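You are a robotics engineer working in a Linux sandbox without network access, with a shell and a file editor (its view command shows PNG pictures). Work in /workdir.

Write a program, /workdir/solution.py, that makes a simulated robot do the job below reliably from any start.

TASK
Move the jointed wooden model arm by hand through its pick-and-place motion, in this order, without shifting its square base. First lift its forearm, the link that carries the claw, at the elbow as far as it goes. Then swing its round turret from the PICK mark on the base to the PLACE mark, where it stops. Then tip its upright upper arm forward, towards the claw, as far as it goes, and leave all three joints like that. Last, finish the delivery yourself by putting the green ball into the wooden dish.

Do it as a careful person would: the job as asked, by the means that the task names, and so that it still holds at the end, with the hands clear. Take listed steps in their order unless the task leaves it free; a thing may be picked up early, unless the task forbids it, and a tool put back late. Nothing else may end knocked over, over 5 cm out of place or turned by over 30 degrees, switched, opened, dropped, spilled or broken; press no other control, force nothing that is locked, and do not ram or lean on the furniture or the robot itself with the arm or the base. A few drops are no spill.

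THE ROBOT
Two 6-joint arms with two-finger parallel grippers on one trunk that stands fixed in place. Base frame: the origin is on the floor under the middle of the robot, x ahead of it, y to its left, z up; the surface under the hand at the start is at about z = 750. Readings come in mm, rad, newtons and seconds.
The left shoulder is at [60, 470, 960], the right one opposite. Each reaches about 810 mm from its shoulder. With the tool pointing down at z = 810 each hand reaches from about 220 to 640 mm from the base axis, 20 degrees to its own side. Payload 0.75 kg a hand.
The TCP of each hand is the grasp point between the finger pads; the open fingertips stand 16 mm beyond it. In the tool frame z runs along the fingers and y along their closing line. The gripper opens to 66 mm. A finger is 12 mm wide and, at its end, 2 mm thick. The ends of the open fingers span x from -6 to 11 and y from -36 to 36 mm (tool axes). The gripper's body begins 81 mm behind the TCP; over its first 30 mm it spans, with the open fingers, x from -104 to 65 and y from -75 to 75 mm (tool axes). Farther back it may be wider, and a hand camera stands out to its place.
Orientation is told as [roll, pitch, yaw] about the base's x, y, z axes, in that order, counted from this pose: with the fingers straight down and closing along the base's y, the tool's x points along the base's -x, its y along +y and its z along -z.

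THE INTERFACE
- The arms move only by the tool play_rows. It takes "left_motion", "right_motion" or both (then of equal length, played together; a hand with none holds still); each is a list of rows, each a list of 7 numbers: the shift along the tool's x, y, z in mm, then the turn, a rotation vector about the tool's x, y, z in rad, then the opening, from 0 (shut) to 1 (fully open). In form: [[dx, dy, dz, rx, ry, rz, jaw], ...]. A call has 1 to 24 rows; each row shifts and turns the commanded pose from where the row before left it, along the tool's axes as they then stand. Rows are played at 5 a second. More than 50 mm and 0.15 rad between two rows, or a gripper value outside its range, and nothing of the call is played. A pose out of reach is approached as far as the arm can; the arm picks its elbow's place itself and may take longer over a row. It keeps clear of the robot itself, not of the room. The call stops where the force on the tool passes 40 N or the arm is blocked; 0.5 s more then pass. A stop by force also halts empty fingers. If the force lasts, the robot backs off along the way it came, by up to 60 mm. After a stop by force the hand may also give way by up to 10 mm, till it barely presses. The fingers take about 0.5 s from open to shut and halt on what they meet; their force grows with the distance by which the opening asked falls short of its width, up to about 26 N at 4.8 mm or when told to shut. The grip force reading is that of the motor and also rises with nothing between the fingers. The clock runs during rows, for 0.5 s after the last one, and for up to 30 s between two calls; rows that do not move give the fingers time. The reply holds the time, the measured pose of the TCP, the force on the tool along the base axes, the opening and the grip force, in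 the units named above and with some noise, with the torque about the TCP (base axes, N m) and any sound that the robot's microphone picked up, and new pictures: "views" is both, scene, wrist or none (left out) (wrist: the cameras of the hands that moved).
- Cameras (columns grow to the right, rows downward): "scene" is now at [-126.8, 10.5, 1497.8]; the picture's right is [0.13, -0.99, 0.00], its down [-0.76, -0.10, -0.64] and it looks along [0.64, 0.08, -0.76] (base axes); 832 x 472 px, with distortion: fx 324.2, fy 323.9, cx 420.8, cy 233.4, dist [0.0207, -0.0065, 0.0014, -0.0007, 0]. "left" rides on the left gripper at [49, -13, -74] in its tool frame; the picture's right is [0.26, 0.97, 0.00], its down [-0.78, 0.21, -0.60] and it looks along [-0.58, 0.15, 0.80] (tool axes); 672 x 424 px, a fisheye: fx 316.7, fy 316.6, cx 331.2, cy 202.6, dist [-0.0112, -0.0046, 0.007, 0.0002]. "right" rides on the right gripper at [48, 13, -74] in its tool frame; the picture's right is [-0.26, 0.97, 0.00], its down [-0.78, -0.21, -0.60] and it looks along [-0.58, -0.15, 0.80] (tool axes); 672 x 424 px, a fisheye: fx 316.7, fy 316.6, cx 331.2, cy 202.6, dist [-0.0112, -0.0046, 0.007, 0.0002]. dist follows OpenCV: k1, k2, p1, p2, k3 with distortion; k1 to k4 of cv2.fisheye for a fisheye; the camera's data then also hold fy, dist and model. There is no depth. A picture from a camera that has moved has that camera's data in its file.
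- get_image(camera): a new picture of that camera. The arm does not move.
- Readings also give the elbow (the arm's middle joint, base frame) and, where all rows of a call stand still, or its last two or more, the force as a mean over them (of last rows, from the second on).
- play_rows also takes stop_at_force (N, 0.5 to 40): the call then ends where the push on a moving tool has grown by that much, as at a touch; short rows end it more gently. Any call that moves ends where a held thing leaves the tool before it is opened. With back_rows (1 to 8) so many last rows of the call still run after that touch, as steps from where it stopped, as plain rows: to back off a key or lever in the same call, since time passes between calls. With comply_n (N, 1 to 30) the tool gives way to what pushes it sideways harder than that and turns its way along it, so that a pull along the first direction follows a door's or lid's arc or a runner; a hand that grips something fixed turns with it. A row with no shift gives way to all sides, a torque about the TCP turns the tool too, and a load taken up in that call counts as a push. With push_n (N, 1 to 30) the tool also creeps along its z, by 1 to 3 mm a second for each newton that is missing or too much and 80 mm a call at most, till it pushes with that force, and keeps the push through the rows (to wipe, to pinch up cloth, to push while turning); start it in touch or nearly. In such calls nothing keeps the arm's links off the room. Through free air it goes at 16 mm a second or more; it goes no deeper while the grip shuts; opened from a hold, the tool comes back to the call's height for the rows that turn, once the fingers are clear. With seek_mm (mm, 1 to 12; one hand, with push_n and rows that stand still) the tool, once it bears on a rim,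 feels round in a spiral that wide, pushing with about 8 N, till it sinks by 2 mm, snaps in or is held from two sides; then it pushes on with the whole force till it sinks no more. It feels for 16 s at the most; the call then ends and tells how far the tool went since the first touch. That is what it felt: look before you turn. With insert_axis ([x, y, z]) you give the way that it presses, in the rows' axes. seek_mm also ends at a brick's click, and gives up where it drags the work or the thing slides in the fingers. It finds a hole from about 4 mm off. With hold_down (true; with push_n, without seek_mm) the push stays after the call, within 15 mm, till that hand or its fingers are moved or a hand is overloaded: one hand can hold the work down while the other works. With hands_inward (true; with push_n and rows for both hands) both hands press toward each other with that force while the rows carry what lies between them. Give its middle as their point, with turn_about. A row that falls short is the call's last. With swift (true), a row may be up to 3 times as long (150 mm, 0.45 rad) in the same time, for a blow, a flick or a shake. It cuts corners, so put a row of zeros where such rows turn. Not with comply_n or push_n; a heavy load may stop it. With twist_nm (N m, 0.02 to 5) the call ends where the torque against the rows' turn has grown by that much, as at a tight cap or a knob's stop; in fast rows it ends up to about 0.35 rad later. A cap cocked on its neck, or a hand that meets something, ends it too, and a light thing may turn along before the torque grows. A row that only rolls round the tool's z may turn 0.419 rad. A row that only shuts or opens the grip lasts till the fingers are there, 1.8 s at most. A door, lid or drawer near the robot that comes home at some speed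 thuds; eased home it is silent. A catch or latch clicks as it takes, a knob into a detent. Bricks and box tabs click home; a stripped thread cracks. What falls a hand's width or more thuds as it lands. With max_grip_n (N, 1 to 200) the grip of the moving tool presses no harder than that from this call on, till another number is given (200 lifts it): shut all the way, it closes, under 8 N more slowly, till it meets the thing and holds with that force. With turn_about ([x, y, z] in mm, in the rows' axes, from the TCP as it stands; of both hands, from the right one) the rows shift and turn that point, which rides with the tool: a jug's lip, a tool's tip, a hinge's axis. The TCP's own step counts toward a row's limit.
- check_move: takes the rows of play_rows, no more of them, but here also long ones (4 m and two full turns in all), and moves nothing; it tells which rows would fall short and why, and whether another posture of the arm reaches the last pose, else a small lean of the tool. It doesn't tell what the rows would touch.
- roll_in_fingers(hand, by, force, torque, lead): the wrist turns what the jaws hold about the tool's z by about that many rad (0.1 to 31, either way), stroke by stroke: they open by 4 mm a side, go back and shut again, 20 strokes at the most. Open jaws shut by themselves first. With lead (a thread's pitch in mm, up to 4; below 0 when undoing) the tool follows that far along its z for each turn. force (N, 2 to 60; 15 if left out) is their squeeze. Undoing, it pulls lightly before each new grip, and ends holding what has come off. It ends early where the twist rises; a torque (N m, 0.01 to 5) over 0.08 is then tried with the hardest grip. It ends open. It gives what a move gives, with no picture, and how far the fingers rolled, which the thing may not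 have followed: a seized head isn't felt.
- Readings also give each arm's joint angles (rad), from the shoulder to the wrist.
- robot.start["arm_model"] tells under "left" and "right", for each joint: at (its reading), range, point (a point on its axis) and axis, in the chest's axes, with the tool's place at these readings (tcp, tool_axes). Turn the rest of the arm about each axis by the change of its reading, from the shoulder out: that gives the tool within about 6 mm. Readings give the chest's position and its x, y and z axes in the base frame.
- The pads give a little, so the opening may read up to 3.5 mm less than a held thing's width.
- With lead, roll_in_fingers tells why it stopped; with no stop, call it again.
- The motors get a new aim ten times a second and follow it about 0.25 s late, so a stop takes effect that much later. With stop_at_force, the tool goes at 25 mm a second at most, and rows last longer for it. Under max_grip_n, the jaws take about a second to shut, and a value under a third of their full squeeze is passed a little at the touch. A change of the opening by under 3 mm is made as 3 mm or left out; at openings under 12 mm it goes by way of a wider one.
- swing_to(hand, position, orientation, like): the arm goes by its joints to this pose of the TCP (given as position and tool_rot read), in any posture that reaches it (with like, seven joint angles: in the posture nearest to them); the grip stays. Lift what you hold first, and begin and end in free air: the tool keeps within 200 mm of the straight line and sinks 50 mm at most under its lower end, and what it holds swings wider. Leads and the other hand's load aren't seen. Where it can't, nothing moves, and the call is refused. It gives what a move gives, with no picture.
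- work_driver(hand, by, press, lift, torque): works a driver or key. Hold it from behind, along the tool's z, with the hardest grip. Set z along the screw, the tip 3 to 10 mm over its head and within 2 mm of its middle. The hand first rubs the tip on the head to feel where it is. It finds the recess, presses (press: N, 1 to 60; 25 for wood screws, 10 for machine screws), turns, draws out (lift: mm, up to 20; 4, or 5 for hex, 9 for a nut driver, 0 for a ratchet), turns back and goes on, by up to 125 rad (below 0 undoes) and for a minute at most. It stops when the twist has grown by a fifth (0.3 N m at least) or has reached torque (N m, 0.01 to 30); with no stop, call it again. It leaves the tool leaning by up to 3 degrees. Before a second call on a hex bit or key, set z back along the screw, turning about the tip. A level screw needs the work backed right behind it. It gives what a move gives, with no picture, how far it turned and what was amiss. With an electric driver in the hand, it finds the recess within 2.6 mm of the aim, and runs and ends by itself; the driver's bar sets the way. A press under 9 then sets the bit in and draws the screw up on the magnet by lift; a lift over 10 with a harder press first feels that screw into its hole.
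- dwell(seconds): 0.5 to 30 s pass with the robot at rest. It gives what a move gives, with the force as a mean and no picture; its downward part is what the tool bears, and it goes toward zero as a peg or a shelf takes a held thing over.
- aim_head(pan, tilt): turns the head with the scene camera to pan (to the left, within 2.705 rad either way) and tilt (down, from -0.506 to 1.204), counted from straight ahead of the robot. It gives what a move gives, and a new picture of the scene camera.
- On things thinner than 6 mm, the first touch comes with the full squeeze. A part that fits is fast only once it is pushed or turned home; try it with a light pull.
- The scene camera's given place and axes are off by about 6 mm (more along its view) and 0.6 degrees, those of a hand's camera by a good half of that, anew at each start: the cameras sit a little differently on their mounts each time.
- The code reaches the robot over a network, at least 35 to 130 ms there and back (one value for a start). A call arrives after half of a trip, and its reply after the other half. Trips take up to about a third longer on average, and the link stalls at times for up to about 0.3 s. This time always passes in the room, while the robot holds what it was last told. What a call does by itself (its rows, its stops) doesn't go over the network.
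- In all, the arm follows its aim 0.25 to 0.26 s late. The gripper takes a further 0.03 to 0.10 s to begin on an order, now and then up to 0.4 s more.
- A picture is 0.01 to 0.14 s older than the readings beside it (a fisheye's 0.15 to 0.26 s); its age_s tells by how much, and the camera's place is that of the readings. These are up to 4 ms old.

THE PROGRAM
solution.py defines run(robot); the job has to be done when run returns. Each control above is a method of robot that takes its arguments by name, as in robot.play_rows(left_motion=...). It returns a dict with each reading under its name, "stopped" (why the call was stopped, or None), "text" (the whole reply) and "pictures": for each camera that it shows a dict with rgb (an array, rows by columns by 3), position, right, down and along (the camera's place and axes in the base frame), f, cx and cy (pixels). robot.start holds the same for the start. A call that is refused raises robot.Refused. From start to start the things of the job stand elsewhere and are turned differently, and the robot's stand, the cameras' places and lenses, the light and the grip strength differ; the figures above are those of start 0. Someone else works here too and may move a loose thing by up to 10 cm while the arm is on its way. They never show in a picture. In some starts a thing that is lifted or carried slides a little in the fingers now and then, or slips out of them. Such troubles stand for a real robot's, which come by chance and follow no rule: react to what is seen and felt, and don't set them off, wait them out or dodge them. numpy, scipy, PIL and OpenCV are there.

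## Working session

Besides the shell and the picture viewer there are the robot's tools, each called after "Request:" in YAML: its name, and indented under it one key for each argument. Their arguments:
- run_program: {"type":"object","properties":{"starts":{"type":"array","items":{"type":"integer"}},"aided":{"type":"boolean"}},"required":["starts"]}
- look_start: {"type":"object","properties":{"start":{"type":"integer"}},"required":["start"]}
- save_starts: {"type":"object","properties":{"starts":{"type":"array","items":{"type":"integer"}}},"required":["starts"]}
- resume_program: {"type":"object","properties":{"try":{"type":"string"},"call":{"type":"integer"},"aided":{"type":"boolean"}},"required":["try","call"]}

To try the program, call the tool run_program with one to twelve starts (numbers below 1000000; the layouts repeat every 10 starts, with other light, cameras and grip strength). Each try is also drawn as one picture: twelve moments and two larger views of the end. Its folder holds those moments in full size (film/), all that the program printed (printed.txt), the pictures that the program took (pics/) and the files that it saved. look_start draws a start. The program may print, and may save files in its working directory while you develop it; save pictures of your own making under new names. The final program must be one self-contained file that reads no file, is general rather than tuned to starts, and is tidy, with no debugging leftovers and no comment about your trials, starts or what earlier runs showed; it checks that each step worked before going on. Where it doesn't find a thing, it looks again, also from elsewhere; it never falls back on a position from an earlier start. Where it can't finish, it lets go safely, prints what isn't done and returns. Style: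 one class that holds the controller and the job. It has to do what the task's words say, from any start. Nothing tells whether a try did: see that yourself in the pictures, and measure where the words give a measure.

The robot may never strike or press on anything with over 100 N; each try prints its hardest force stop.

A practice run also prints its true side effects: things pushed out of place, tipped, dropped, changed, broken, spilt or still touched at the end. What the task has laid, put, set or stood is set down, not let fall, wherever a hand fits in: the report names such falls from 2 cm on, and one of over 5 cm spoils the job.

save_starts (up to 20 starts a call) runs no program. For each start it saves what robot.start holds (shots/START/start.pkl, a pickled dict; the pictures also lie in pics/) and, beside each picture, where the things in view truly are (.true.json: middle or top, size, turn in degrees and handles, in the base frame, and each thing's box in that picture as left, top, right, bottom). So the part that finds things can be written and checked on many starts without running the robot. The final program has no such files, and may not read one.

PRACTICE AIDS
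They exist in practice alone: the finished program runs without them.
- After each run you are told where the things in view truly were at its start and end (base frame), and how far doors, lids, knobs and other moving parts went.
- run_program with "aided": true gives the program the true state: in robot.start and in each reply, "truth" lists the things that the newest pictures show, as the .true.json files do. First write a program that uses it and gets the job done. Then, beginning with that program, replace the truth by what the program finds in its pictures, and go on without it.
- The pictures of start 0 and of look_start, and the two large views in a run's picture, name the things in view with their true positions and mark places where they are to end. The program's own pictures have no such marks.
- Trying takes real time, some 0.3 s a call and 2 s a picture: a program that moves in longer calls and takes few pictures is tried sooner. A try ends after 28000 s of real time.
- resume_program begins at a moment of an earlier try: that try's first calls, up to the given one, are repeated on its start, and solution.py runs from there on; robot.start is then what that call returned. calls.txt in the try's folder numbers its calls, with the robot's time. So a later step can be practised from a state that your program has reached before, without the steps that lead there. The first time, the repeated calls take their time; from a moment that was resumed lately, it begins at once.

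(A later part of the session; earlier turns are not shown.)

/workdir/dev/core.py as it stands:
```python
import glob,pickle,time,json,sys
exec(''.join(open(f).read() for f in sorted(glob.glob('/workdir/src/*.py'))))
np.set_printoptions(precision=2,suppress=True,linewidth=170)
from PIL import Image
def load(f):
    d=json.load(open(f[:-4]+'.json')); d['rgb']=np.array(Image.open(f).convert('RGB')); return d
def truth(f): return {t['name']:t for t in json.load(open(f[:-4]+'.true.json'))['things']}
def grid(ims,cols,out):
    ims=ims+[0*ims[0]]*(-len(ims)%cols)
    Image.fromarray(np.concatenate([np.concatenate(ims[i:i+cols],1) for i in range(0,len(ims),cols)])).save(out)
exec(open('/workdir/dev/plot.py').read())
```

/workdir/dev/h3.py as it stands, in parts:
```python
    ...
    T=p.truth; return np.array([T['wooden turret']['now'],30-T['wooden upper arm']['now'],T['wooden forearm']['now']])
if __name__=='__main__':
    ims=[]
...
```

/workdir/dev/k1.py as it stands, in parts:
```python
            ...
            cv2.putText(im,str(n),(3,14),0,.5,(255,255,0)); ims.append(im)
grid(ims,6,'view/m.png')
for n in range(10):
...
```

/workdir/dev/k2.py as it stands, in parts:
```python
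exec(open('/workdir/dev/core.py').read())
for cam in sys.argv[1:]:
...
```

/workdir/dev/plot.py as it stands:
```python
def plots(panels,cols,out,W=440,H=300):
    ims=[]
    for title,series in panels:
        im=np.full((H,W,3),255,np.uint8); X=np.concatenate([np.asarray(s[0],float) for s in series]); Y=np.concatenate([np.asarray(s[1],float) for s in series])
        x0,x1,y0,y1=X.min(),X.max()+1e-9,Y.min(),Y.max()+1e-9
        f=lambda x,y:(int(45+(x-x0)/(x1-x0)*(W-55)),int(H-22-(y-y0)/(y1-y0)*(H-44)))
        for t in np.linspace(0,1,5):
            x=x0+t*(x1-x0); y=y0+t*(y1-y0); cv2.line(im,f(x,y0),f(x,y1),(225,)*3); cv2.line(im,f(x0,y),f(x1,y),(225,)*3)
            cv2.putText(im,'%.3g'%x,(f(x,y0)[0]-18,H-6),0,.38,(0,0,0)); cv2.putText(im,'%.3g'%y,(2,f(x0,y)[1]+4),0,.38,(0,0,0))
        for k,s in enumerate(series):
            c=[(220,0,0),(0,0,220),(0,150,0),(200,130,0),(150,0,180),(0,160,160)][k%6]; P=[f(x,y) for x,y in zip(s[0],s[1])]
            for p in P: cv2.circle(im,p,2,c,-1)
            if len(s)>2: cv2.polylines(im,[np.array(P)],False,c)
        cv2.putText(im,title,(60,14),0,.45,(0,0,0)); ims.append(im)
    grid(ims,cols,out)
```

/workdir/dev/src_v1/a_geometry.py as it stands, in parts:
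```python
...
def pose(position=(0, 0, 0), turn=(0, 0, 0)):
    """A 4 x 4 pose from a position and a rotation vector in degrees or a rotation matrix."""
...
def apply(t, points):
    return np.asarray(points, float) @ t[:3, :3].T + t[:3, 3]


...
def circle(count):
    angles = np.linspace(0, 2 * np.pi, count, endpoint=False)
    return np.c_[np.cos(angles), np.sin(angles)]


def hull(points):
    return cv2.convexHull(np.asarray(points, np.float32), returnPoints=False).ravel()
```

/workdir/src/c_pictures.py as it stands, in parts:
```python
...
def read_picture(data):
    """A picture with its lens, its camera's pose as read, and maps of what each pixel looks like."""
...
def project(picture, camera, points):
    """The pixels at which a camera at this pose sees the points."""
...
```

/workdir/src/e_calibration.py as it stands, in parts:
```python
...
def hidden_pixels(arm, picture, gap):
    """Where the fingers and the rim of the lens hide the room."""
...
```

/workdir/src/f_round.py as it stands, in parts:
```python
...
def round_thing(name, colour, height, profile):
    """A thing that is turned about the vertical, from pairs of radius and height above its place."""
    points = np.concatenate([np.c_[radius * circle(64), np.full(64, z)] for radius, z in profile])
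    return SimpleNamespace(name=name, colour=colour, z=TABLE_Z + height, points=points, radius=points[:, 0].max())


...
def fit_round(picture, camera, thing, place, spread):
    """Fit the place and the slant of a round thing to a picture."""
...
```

Request:
run_program:
  starts: [2,9]
  aided: true

```text
start 2: the program ran to its end; ended at 61 s after 52 calls; force stops 0; side effects: none; picture: runs/018_start2/film.png
truly, at the start (base frame, mm): wooden forearm middle [593.0, 96.0, 946.0], turned to 21.9 degrees (shut 0.0, open 50.0); wooden turret middle [590.0, 213.0, 791.0], turned to 0.0 degrees (shut 0.0, open 90.0); wooden upper arm middle [590.0, 205.0, 884.0], turned to 25.0 degrees (shut 0.0, open 25.0); green ball middle [568.0, -74.0, 766.0], turned 162.0 degrees; wooden dish top [485.0, -181.0, 754.0], turned 50.0 degrees; blue claw tab middle [575.0, 52.0, 952.0], turned to -6.0 degrees (shut -6.0, open 16.0); lamp shade middle [576.0, -204.0, 1127.0], turned to -0.0 degrees (shut 0.0, open -35.0); upper wing nut middle [573.0, 200.0, 939.0], turned to -0.0 degrees (shut 0.0, open -180.0); wooden dish middle [485.0, -181.0, 765.0], turned 50.0 degrees; green ball seat middle [550.0, -30.0, 752.0], turned -90.0 degrees
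truly, at the end (base frame, mm): wooden forearm middle [593.0, 96.0, 946.0], turned to 21.9 degrees (shut 0.0, open 50.0); wooden turret middle [590.0, 213.0, 791.0], turned to 0.0 degrees (shut 0.0, open 90.0); wooden upper arm middle [590.0, 205.0, 884.0], turned to 25.0 degrees (shut 0.0, open 25.0); green ball middle [481.0, -184.0, 770.0], turned 159.0 degrees; wooden dish top [485.0, -181.0, 754.0], turned 50.0 degrees; wooden dish middle [485.0, -181.0, 765.0], turned 50.0 degrees; green ball seat middle [550.0, -30.0, 752.0], turned -90.0 degrees; yellow ball middle [650.0, -30.0, 770.0], turned -90.0 degrees; yellow ball seat middle [650.0, -30.0, 752.0], turned -70.0 degrees; marker pen middle [710.0, -150.0, 759.0], turned -20.0 degrees; white power cable middle [710.0, -321.0, 753.0]; blue claw tab middle [575.0, 52.0, 952.0], turned to -6.0 degrees (shut -6.0, open 16.0); lamp shade middle [576.0, -204.0, 1127.0], turned to -0.0 degrees (shut 0.0, open -35.0); mug middle [845.0, -120.0, 797.0], turned 90.0 degrees; lower wing nut middle [567.0, 210.0, 830.0], turned to 0.0 degrees (shut 0.0, open -180.0); wooden arm middle [590.0, 210.0, 762.0], turned -90.0 degrees
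truly, parts that move: wooden forearm turns from 0 (shut) to 50 (open) degrees: 21.9 at the start, 21.9 to 21.9 on the way, 21.9 at the end; wooden turret turns from 0 (shut) to 90 (open) degrees: 0 at the start, 0 to 0 on the way, 0 at the end; wooden upper arm turns from 0 (shut) to 25 (open) degrees: 25 at the start, 25 to 25 on the way, 25 at the end; blue claw tab turns from -6 (shut) to 16 (open) degrees: -6 at the start, -6 to -6 on the way, -6 at the end; lamp shade turns from 0 (shut) to -35 (open) degrees: -0 at the start, -0 to -0 on the way, -0 at the end; upper wing nut turns from 0 (shut) to -180 (open) degrees: -0 at the start, -0 to -0 on the way, -0 at the end; lamp arm turns from 0 (shut) to 30 (open) degrees: -0 at the start, -0 to -0 on the way, -0 at the end; lower wing nut turns from 0 (shut) to -180 (open) degrees: 0 at the start, 0 to 0 on the way, 0 at the end
[568. -74. 766.] [ 485.  -181.   770.5] [ 3.4 -5.5 -3.5  0.   0.   0. ]
3 dish 80 [ 486.9 -182.7  768.9] [29.9 -3.3 83.4] 0.88/0.93/43 66.1
[ 1.1 -0.8 -6.  -0.2  0.3  0.1]
4 70 [572.4 -72.8 761.9] [-3.3 -0.2 77.7] 0.89/0.98/90 66.1
[ 1.   0.6  0.3  0.1 -0.1 -0.1]
5 28 [572.1 -73.5 763.9] [ 3.3 -0.2 33.4] 0.87/0.94/92 66.1
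[-1.   0.2 -0.4 -0.1  0.3  0.1]
6 0 [571.8 -73.9 764.9] [ 1.2 -0.8  6.5] 0.93/0.85/88 66.1
7 held [572.1 -72.8 764.6] [ 0.9 -0.6  7. ] 0.86/0.92/60 31.1
8 lifted None None 0.78/0.23/22 0.73/0.28/30 0.44/0.24/19 0.41/0.12/11 31.1
9 left None None 0.89/0.56/30 0.10/0.12/4 0.06/0.00/0 0.04/0.00/0 31.1
10 before None None 0.17/0.11/5 0.14/0.11/5 0.07/0.03/1 0.06/0.00/0 31.1
11 right [ 486.1 -182.8  767.4] [28.4 70.6 42.9] 0.74/1.00/33 31.1
12 above None None 0.76/0.65/26 0.09/0.02/1 0.06/0.00/0 0.05/0.07/3 31.1
13 down None None 0.48/0.64/27 0.15/0.02/1 0.05/0.00/0 0.04/0.00/0 31.1
14 end [ 486.6 -182.1  769. ] [ 1.3  1.4 78.2] 0.87/0.71/48 66.1
15 end [ 483.9 -184.5  767.9] [ 5.2  0.8 77.9] 0.94/0.92/85 66.1

start 9: the program ran to its end; ended at 64 s after 53 calls; force stops 0; side effects: none; picture: runs/018_start9/film.png
truly, at the start (base frame, mm): wooden forearm middle [543.0, 46.0, 946.0], turned to 21.9 degrees (shut 0.0, open 50.0); wooden turret middle [540.0, 163.0, 791.0], turned to 0.0 degrees (shut 0.0, open 90.0); wooden upper arm middle [540.0, 155.0, 884.0], turned to 25.0 degrees (shut 0.0, open 25.0); green ball middle [550.0, -31.0, 766.0], turned 171.0 degrees; wooden dish top [356.0, -122.0, 754.0], turned -18.0 degrees; upper wing nut middle [523.0, 150.0, 939.0], turned to -0.0 degrees (shut 0.0, open -180.0); blue claw tab middle [525.0, 2.0, 952.0], turned to -6.0 degrees (shut -6.0, open 16.0); lamp shade middle [526.0, -254.0, 1127.0], turned to -0.0 degrees (shut 0.0, open -35.0); wooden dish middle [356.0, -122.0, 765.0], turned -18.0 degrees; lower wing nut middle [517.0, 160.0, 830.0], turned to 0.0 degrees (shut 0.0, open -180.0); green ball seat middle [500.0, -80.0, 752.0], turned -90.0 degrees; wooden arm middle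 [540.0, 160.0, 762.0], turned -90.0 degrees; kitchen scale tare button middle [549.0, 388.0, 769.0], slid to -0.0 (shut 0.0, open 2.0); lamp arm middle [693.0, -159.0, 1189.0], turned to -0.0 degrees (shut 0.0, open 30.0); yellow ball middle [600.0, -80.0, 770.0], turned -90.0 degrees
truly, at the end (base frame, mm): wooden forearm middle [541.0, 45.0, 913.0], turned to 6.3 degrees (shut 0.0, open 50.0); wooden turret middle [541.0, 163.0, 791.0], turned to 1.3 degrees (shut 0.0, open 90.0); wooden upper arm middle [540.0, 153.0, 884.0], turned to 22.8 degrees (shut 0.0, open 25.0); green ball middle [354.0, -126.0, 770.0], turned 177.0 degrees; wooden dish top [356.0, -122.0, 754.0], turned -18.0 degrees; wooden dish middle [356.0, -122.0, 765.0], turned -18.0 degrees; green ball seat middle [500.0, -80.0, 752.0], turned -90.0 degrees; blue claw tab middle [523.0, 2.0, 905.0], turned to -6.0 degrees (shut -6.0, open 16.0); yellow ball middle [600.0, -80.0, 770.0], turned -90.0 degrees; yellow ball seat middle [600.0, -80.0, 752.0], turned -70.0 degrees; marker pen middle [660.0, -200.0, 759.0], turned -20.0 degrees; upper wing nut middle [523.0, 147.0, 939.0], turned to -0.0 degrees (shut 0.0, open -180.0); lamp shade middle [526.0, -254.0, 1127.0], turned to -0.0 degrees (shut 0.0, open -35.0); wooden arm middle [540.0, 160.0, 762.0], turned -90.0 degrees; white power cable middle [660.0, -371.0, 753.0]; kitchen scale tare button middle [549.0, 388.0, 769.0], slid to -0.0 (shut 0.0, open 2.0)
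truly, parts that move: wooden forearm turns from 0 (shut) to 50 (open) degrees: 21.9 at the start, -0 to 21.9 on the way, 6.3 at the end; wooden turret turns from 0 (shut) to 90 (open) degrees: 0 at the start, 0 to 1.3 on the way, 1.3 at the end; wooden upper arm turns from 0 (shut) to 25 (open) degrees: 25 at the start, 22.8 to 25 on the way, 22.8 at the end; upper wing nut turns from 0 (shut) to -180 (open) degrees: -0 at the start, -0 to -0 on the way, -0 at the end; blue claw tab turns from -6 (shut) to 16 (open) degrees: -6 at the start, -6 to -6 on the way, -6 at the end; lamp shade turns from 0 (shut) to -35 (open) degrees: -0 at the start, -0 to -0 on the way, -0 at the end; lower wing nut turns from 0 (shut) to -180 (open) degrees: 0 at the start, 0 to 0 on the way, -0 at the end; kitchen scale tare button slides from 0 (shut) to 2 (open) mm: -0 at the start, -0 to -0 on the way, -0 at the end
[550. -31. 766.] [ 356.  -122.   770.5] [-2.9  1.4  8.2  0.   0.   0. ]
3 dish 80 [ 355.5 -120.8  767.7] [30.7  1.7 84.8] 0.80/1.00/44 65.9
[-0.   0.6 -8.7 -0.3  0.6  0. ]
4 70 [553.5 -27.4 759.6] [-4.8 -0.1 78.5] 0.94/0.99/95 65.9
[ 2.8 -0.2 -0.5  0.  -0.  -0.3]
5 28 [551.4 -26.4 761.9] [ 3.6  4.1 31.8] 0.94/0.94/96 65.9
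[-1.5 -0.9  0.2  0.   0.2 -0.1]
6 0 [551.3 -26.  762.5] [ 0.5 -0.2  8.2] 0.92/0.90/97 65.9
7 held [552.4 -25.8 762.6] [ 0.4 -0.5  8.1] 0.93/0.92/66 31.0
8 lifted None None 0.80/0.26/29 0.77/0.17/17 0.52/0.22/22 0.12/0.13/6 31.0
9 left [ 355.  -121.4  763.5] [ 29.5 -68.5  46.7] 0.89/0.77/41 31.0
10 before None None 0.31/0.12/3 0.18/0.29/16 0.14/0.02/1 0.06/0.00/0 31.0
11 right [ 358.6 -114.7  767.7] [22.3 73.4 44.2] 0.75/1.00/30 31.0
12 above None None 0.68/0.65/24 0.13/0.00/0 0.07/0.22/11 0.06/0.00/0 31.0
13 down [ 355.4 -115.7  765.8] [-1.9  3.  15. ] 0.48/0.68/28 31.0
14 end [ 356.5 -121.2  767. ] [ 3.4 -1.4 80.4] 0.87/0.92/55 65.9
15 end [ 355.3 -125.2  766.7] [ 6.7 -2.9 79.4] 0.94/0.85/78 65.9
```

```bash
cd /workdir && cat > dev/k3.py <<'E'
exec(open('/workdir/dev/core.py').read())
def loadp(f):
    d=pickle.load(open(f,'rb')); p=read_picture(d['data']); p.joints,p.on_tool,p.camera=d['joints'],d['on_tool'],d['camera']; return p,d
if __name__=='__main__':
    ims=[]
    for n in sys.argv[2:]:
        p,d=loadp(f'runs/{sys.argv[1]}/p{int(n):02d}.pkl'); im=cv2.resize(d['data']['rgb'],None,fx=.66,fy=.66,interpolation=cv2.INTER_AREA); cv2.putText(im,n,(3,14),0,.5,(255,255,0)); ims.append(im)
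    grid(ims,3,'view/m.png')
E
python3 dev/k3.py 018_start2 3 4 6 8 9 10 11 12 14
```

```text
(no output)
```

View /workdir/view/m.png

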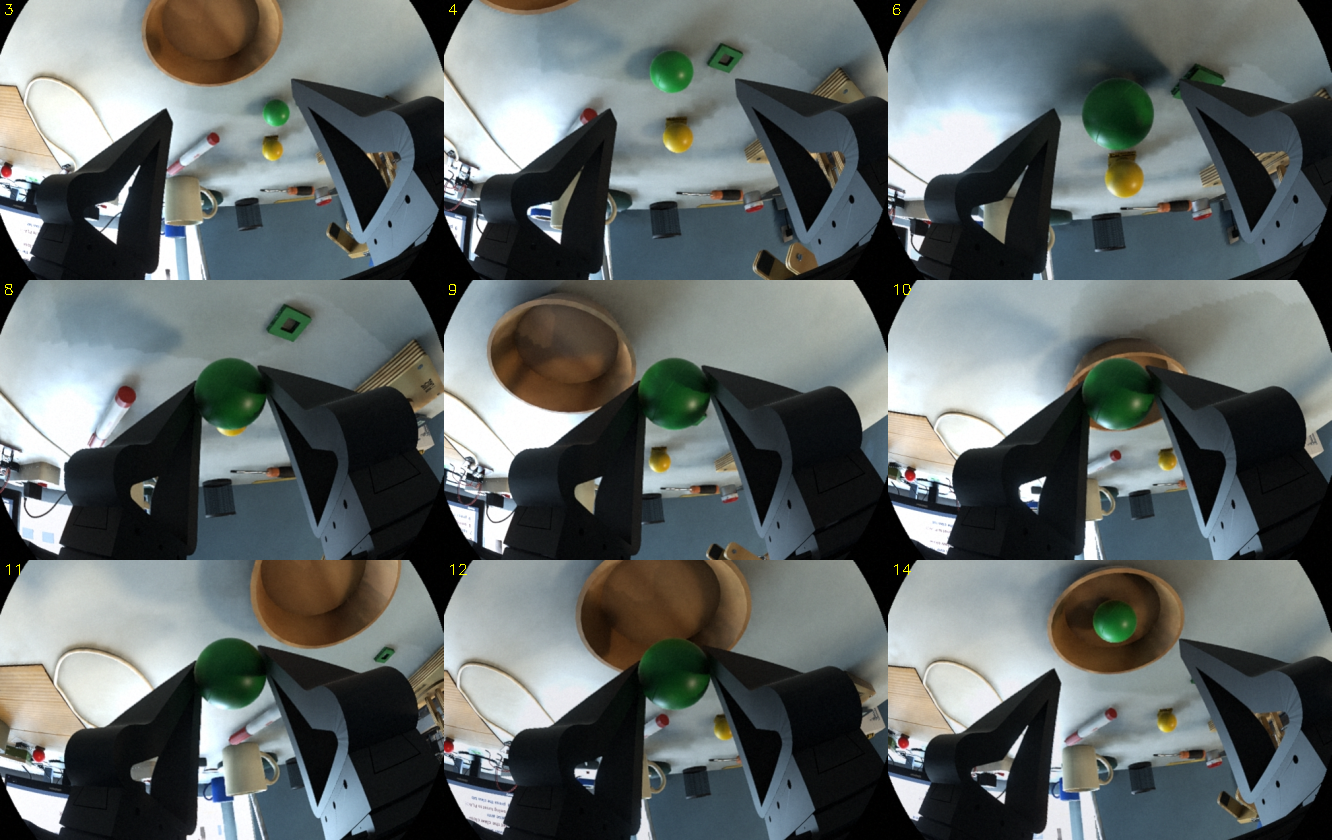

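```bash
cd /workdir && cat > dev/k4.py <<'E'
__name__='x'; exec(open('/workdir/dev/k3.py').read())
P=[]
for run,place in (('018_start2',(486.5,-182.5,768.5)),('018_start9',(356,-121,766))):
    for n in (3,9,10,11,12,14):
        p,d=loadp(f'runs/{run}/p{n:02d}.pkl'); gap=66 if n in(3,14) else 31
        p.hidden=np.maximum(hidden_pixels(d['arm'],p,gap),cv2.dilate((p.green>0.6).astype(np.float32),np.ones((9,9)))); P.append((p,np.array(place)))
S=[]
for n in range(20):
    f=glob.glob(f'shots/{n}/pics/*scene.png')[0]; t=truth(glob.glob(f'shots/{n%10}/pics/*scene.png')[0])['wooden dish']; S.append((read_picture(load(f)),np.r_[t.get('centre',t.get('top'))[:2],770.5]))
def test(prof,show=False):
    th=round_thing('d','wood',20.5,prof); F=[fit_round(p,p.camera,th,pl,(20,20,15,4,4)) for p,pl in P]
    G=[fit_round(p,p.camera,th,pl,(20,20,2,.5,.5)) for p,pl in S]
    print(prof,np.mean([f.share for f in F]).round(3),np.array([f.share for f in F]),'scene',np.mean([f.share for f in G]).round(2),np.min([f.share for f in G]).round(2))
    if show:
        ims=[]
        for f,(p,pl) in zip(F,P):
            print(f.x,f.count)
            px=project(p,p.camera,apply(pose(f.place,(*f.x[3:],0)),th.points)); im=p.rgb.clip(0,255).astype(np.uint8).copy(); im[p.hidden>0]//=2
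            for u in px[hull(px)]: cv2.circle(im,tuple(np.round(u).astype(int).tolist()),1,(255,0,255),-1)
            c=px.mean(0); ims.append(cv2.warpAffine(im,np.array([[1,0,165-c[0]],[0,1,130-c[1]]]),(330,260)))
        grid(ims,4,'view/m.png')
for rf in (36,38,40,42,44): test([(rf,-20.5),(52,6.5),(51.5,8.5)])
for rf in (38,40,42): test([(rf,-20.5),(52,8.5)])
test([(41,-20.5),(52,6.5),(51.5,8.5)],True)
E
python3 dev/k4.py
```

```text
[(36, -20.5), (52, 6.5), (51.5, 8.5)] 0.779 [0.93 0.56 0.44 1.   0.82 0.8  1.   0.7  0.33 1.   0.83 0.93] scene 0.68 0.57
[(38, -20.5), (52, 6.5), (51.5, 8.5)] 0.794 [0.93 0.56 0.48 1.   0.82 0.8  1.   0.86 0.3  1.   0.83 0.93] scene 0.7 0.53
[(40, -20.5), (52, 6.5), (51.5, 8.5)] 0.808 [0.93 0.56 0.61 1.   0.82 0.81 1.   0.76 0.44 1.   0.83 0.93] scene 0.72 0.54
[(42, -20.5), (52, 6.5), (51.5, 8.5)] 0.797 [0.93 0.54 0.65 1.   0.82 0.69 1.   0.75 0.46 1.   0.83 0.9 ] scene 0.69 0.5
[(44, -20.5), (52, 6.5), (51.5, 8.5)] 0.778 [0.93 0.52 0.63 0.97 0.82 0.61 1.   0.8  0.36 1.   0.83 0.86] scene 0.62 0.43
[(38, -20.5), (52, 8.5)] 0.795 [0.93 0.62 0.6  1.   0.67 0.84 1.   0.8  0.32 1.   0.81 0.95] scene 0.7 0.52
[(40, -20.5), (52, 8.5)] 0.775 [0.93 0.58 0.66 1.   0.67 0.72 1.   0.75 0.22 1.   0.81 0.95] scene 0.71 0.5
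[(42, -20.5), (52, 8.5)] 0.785 [0.93 0.55 0.62 1.   0.67 0.72 1.   0.78 0.41 1.   0.81 0.93] scene 0.67 0.48
[(41, -20.5), (52, 6.5), (51.5, 8.5)] 0.8 [0.93 0.53 0.63 1.   0.82 0.74 1.   0.77 0.42 1.   0.83 0.93] scene 0.71 0.53
[ 0.36 -0.21  0.48 -1.09  0.39] 43
[ 4.81  1.73 -1.84 -0.27 -0.05] 29
[ 0.78  1.52 -2.04 -0.81 -0.38] 19
[-0.6  -0.4  -0.98 -1.09  0.89] 33
[ 1.55  2.25 -2.21 -0.95  0.32] 27
[ 0.12  0.42  0.53 -1.41  0.95] 50
[-0.65  0.1   1.74 -0.54  0.87] 44
[-1.   -0.41 -2.43 -1.1   2.07] 41
[ 1.75  0.36 -1.9  -0.74  0.33] 10
[ 2.49  6.12  1.8  -0.83  1.63] 30
[-0.3   4.51 -0.39 -1.87 -0.88] 25
[ 0.51 -0.18  1.07 -0.98  1.85] 56
```

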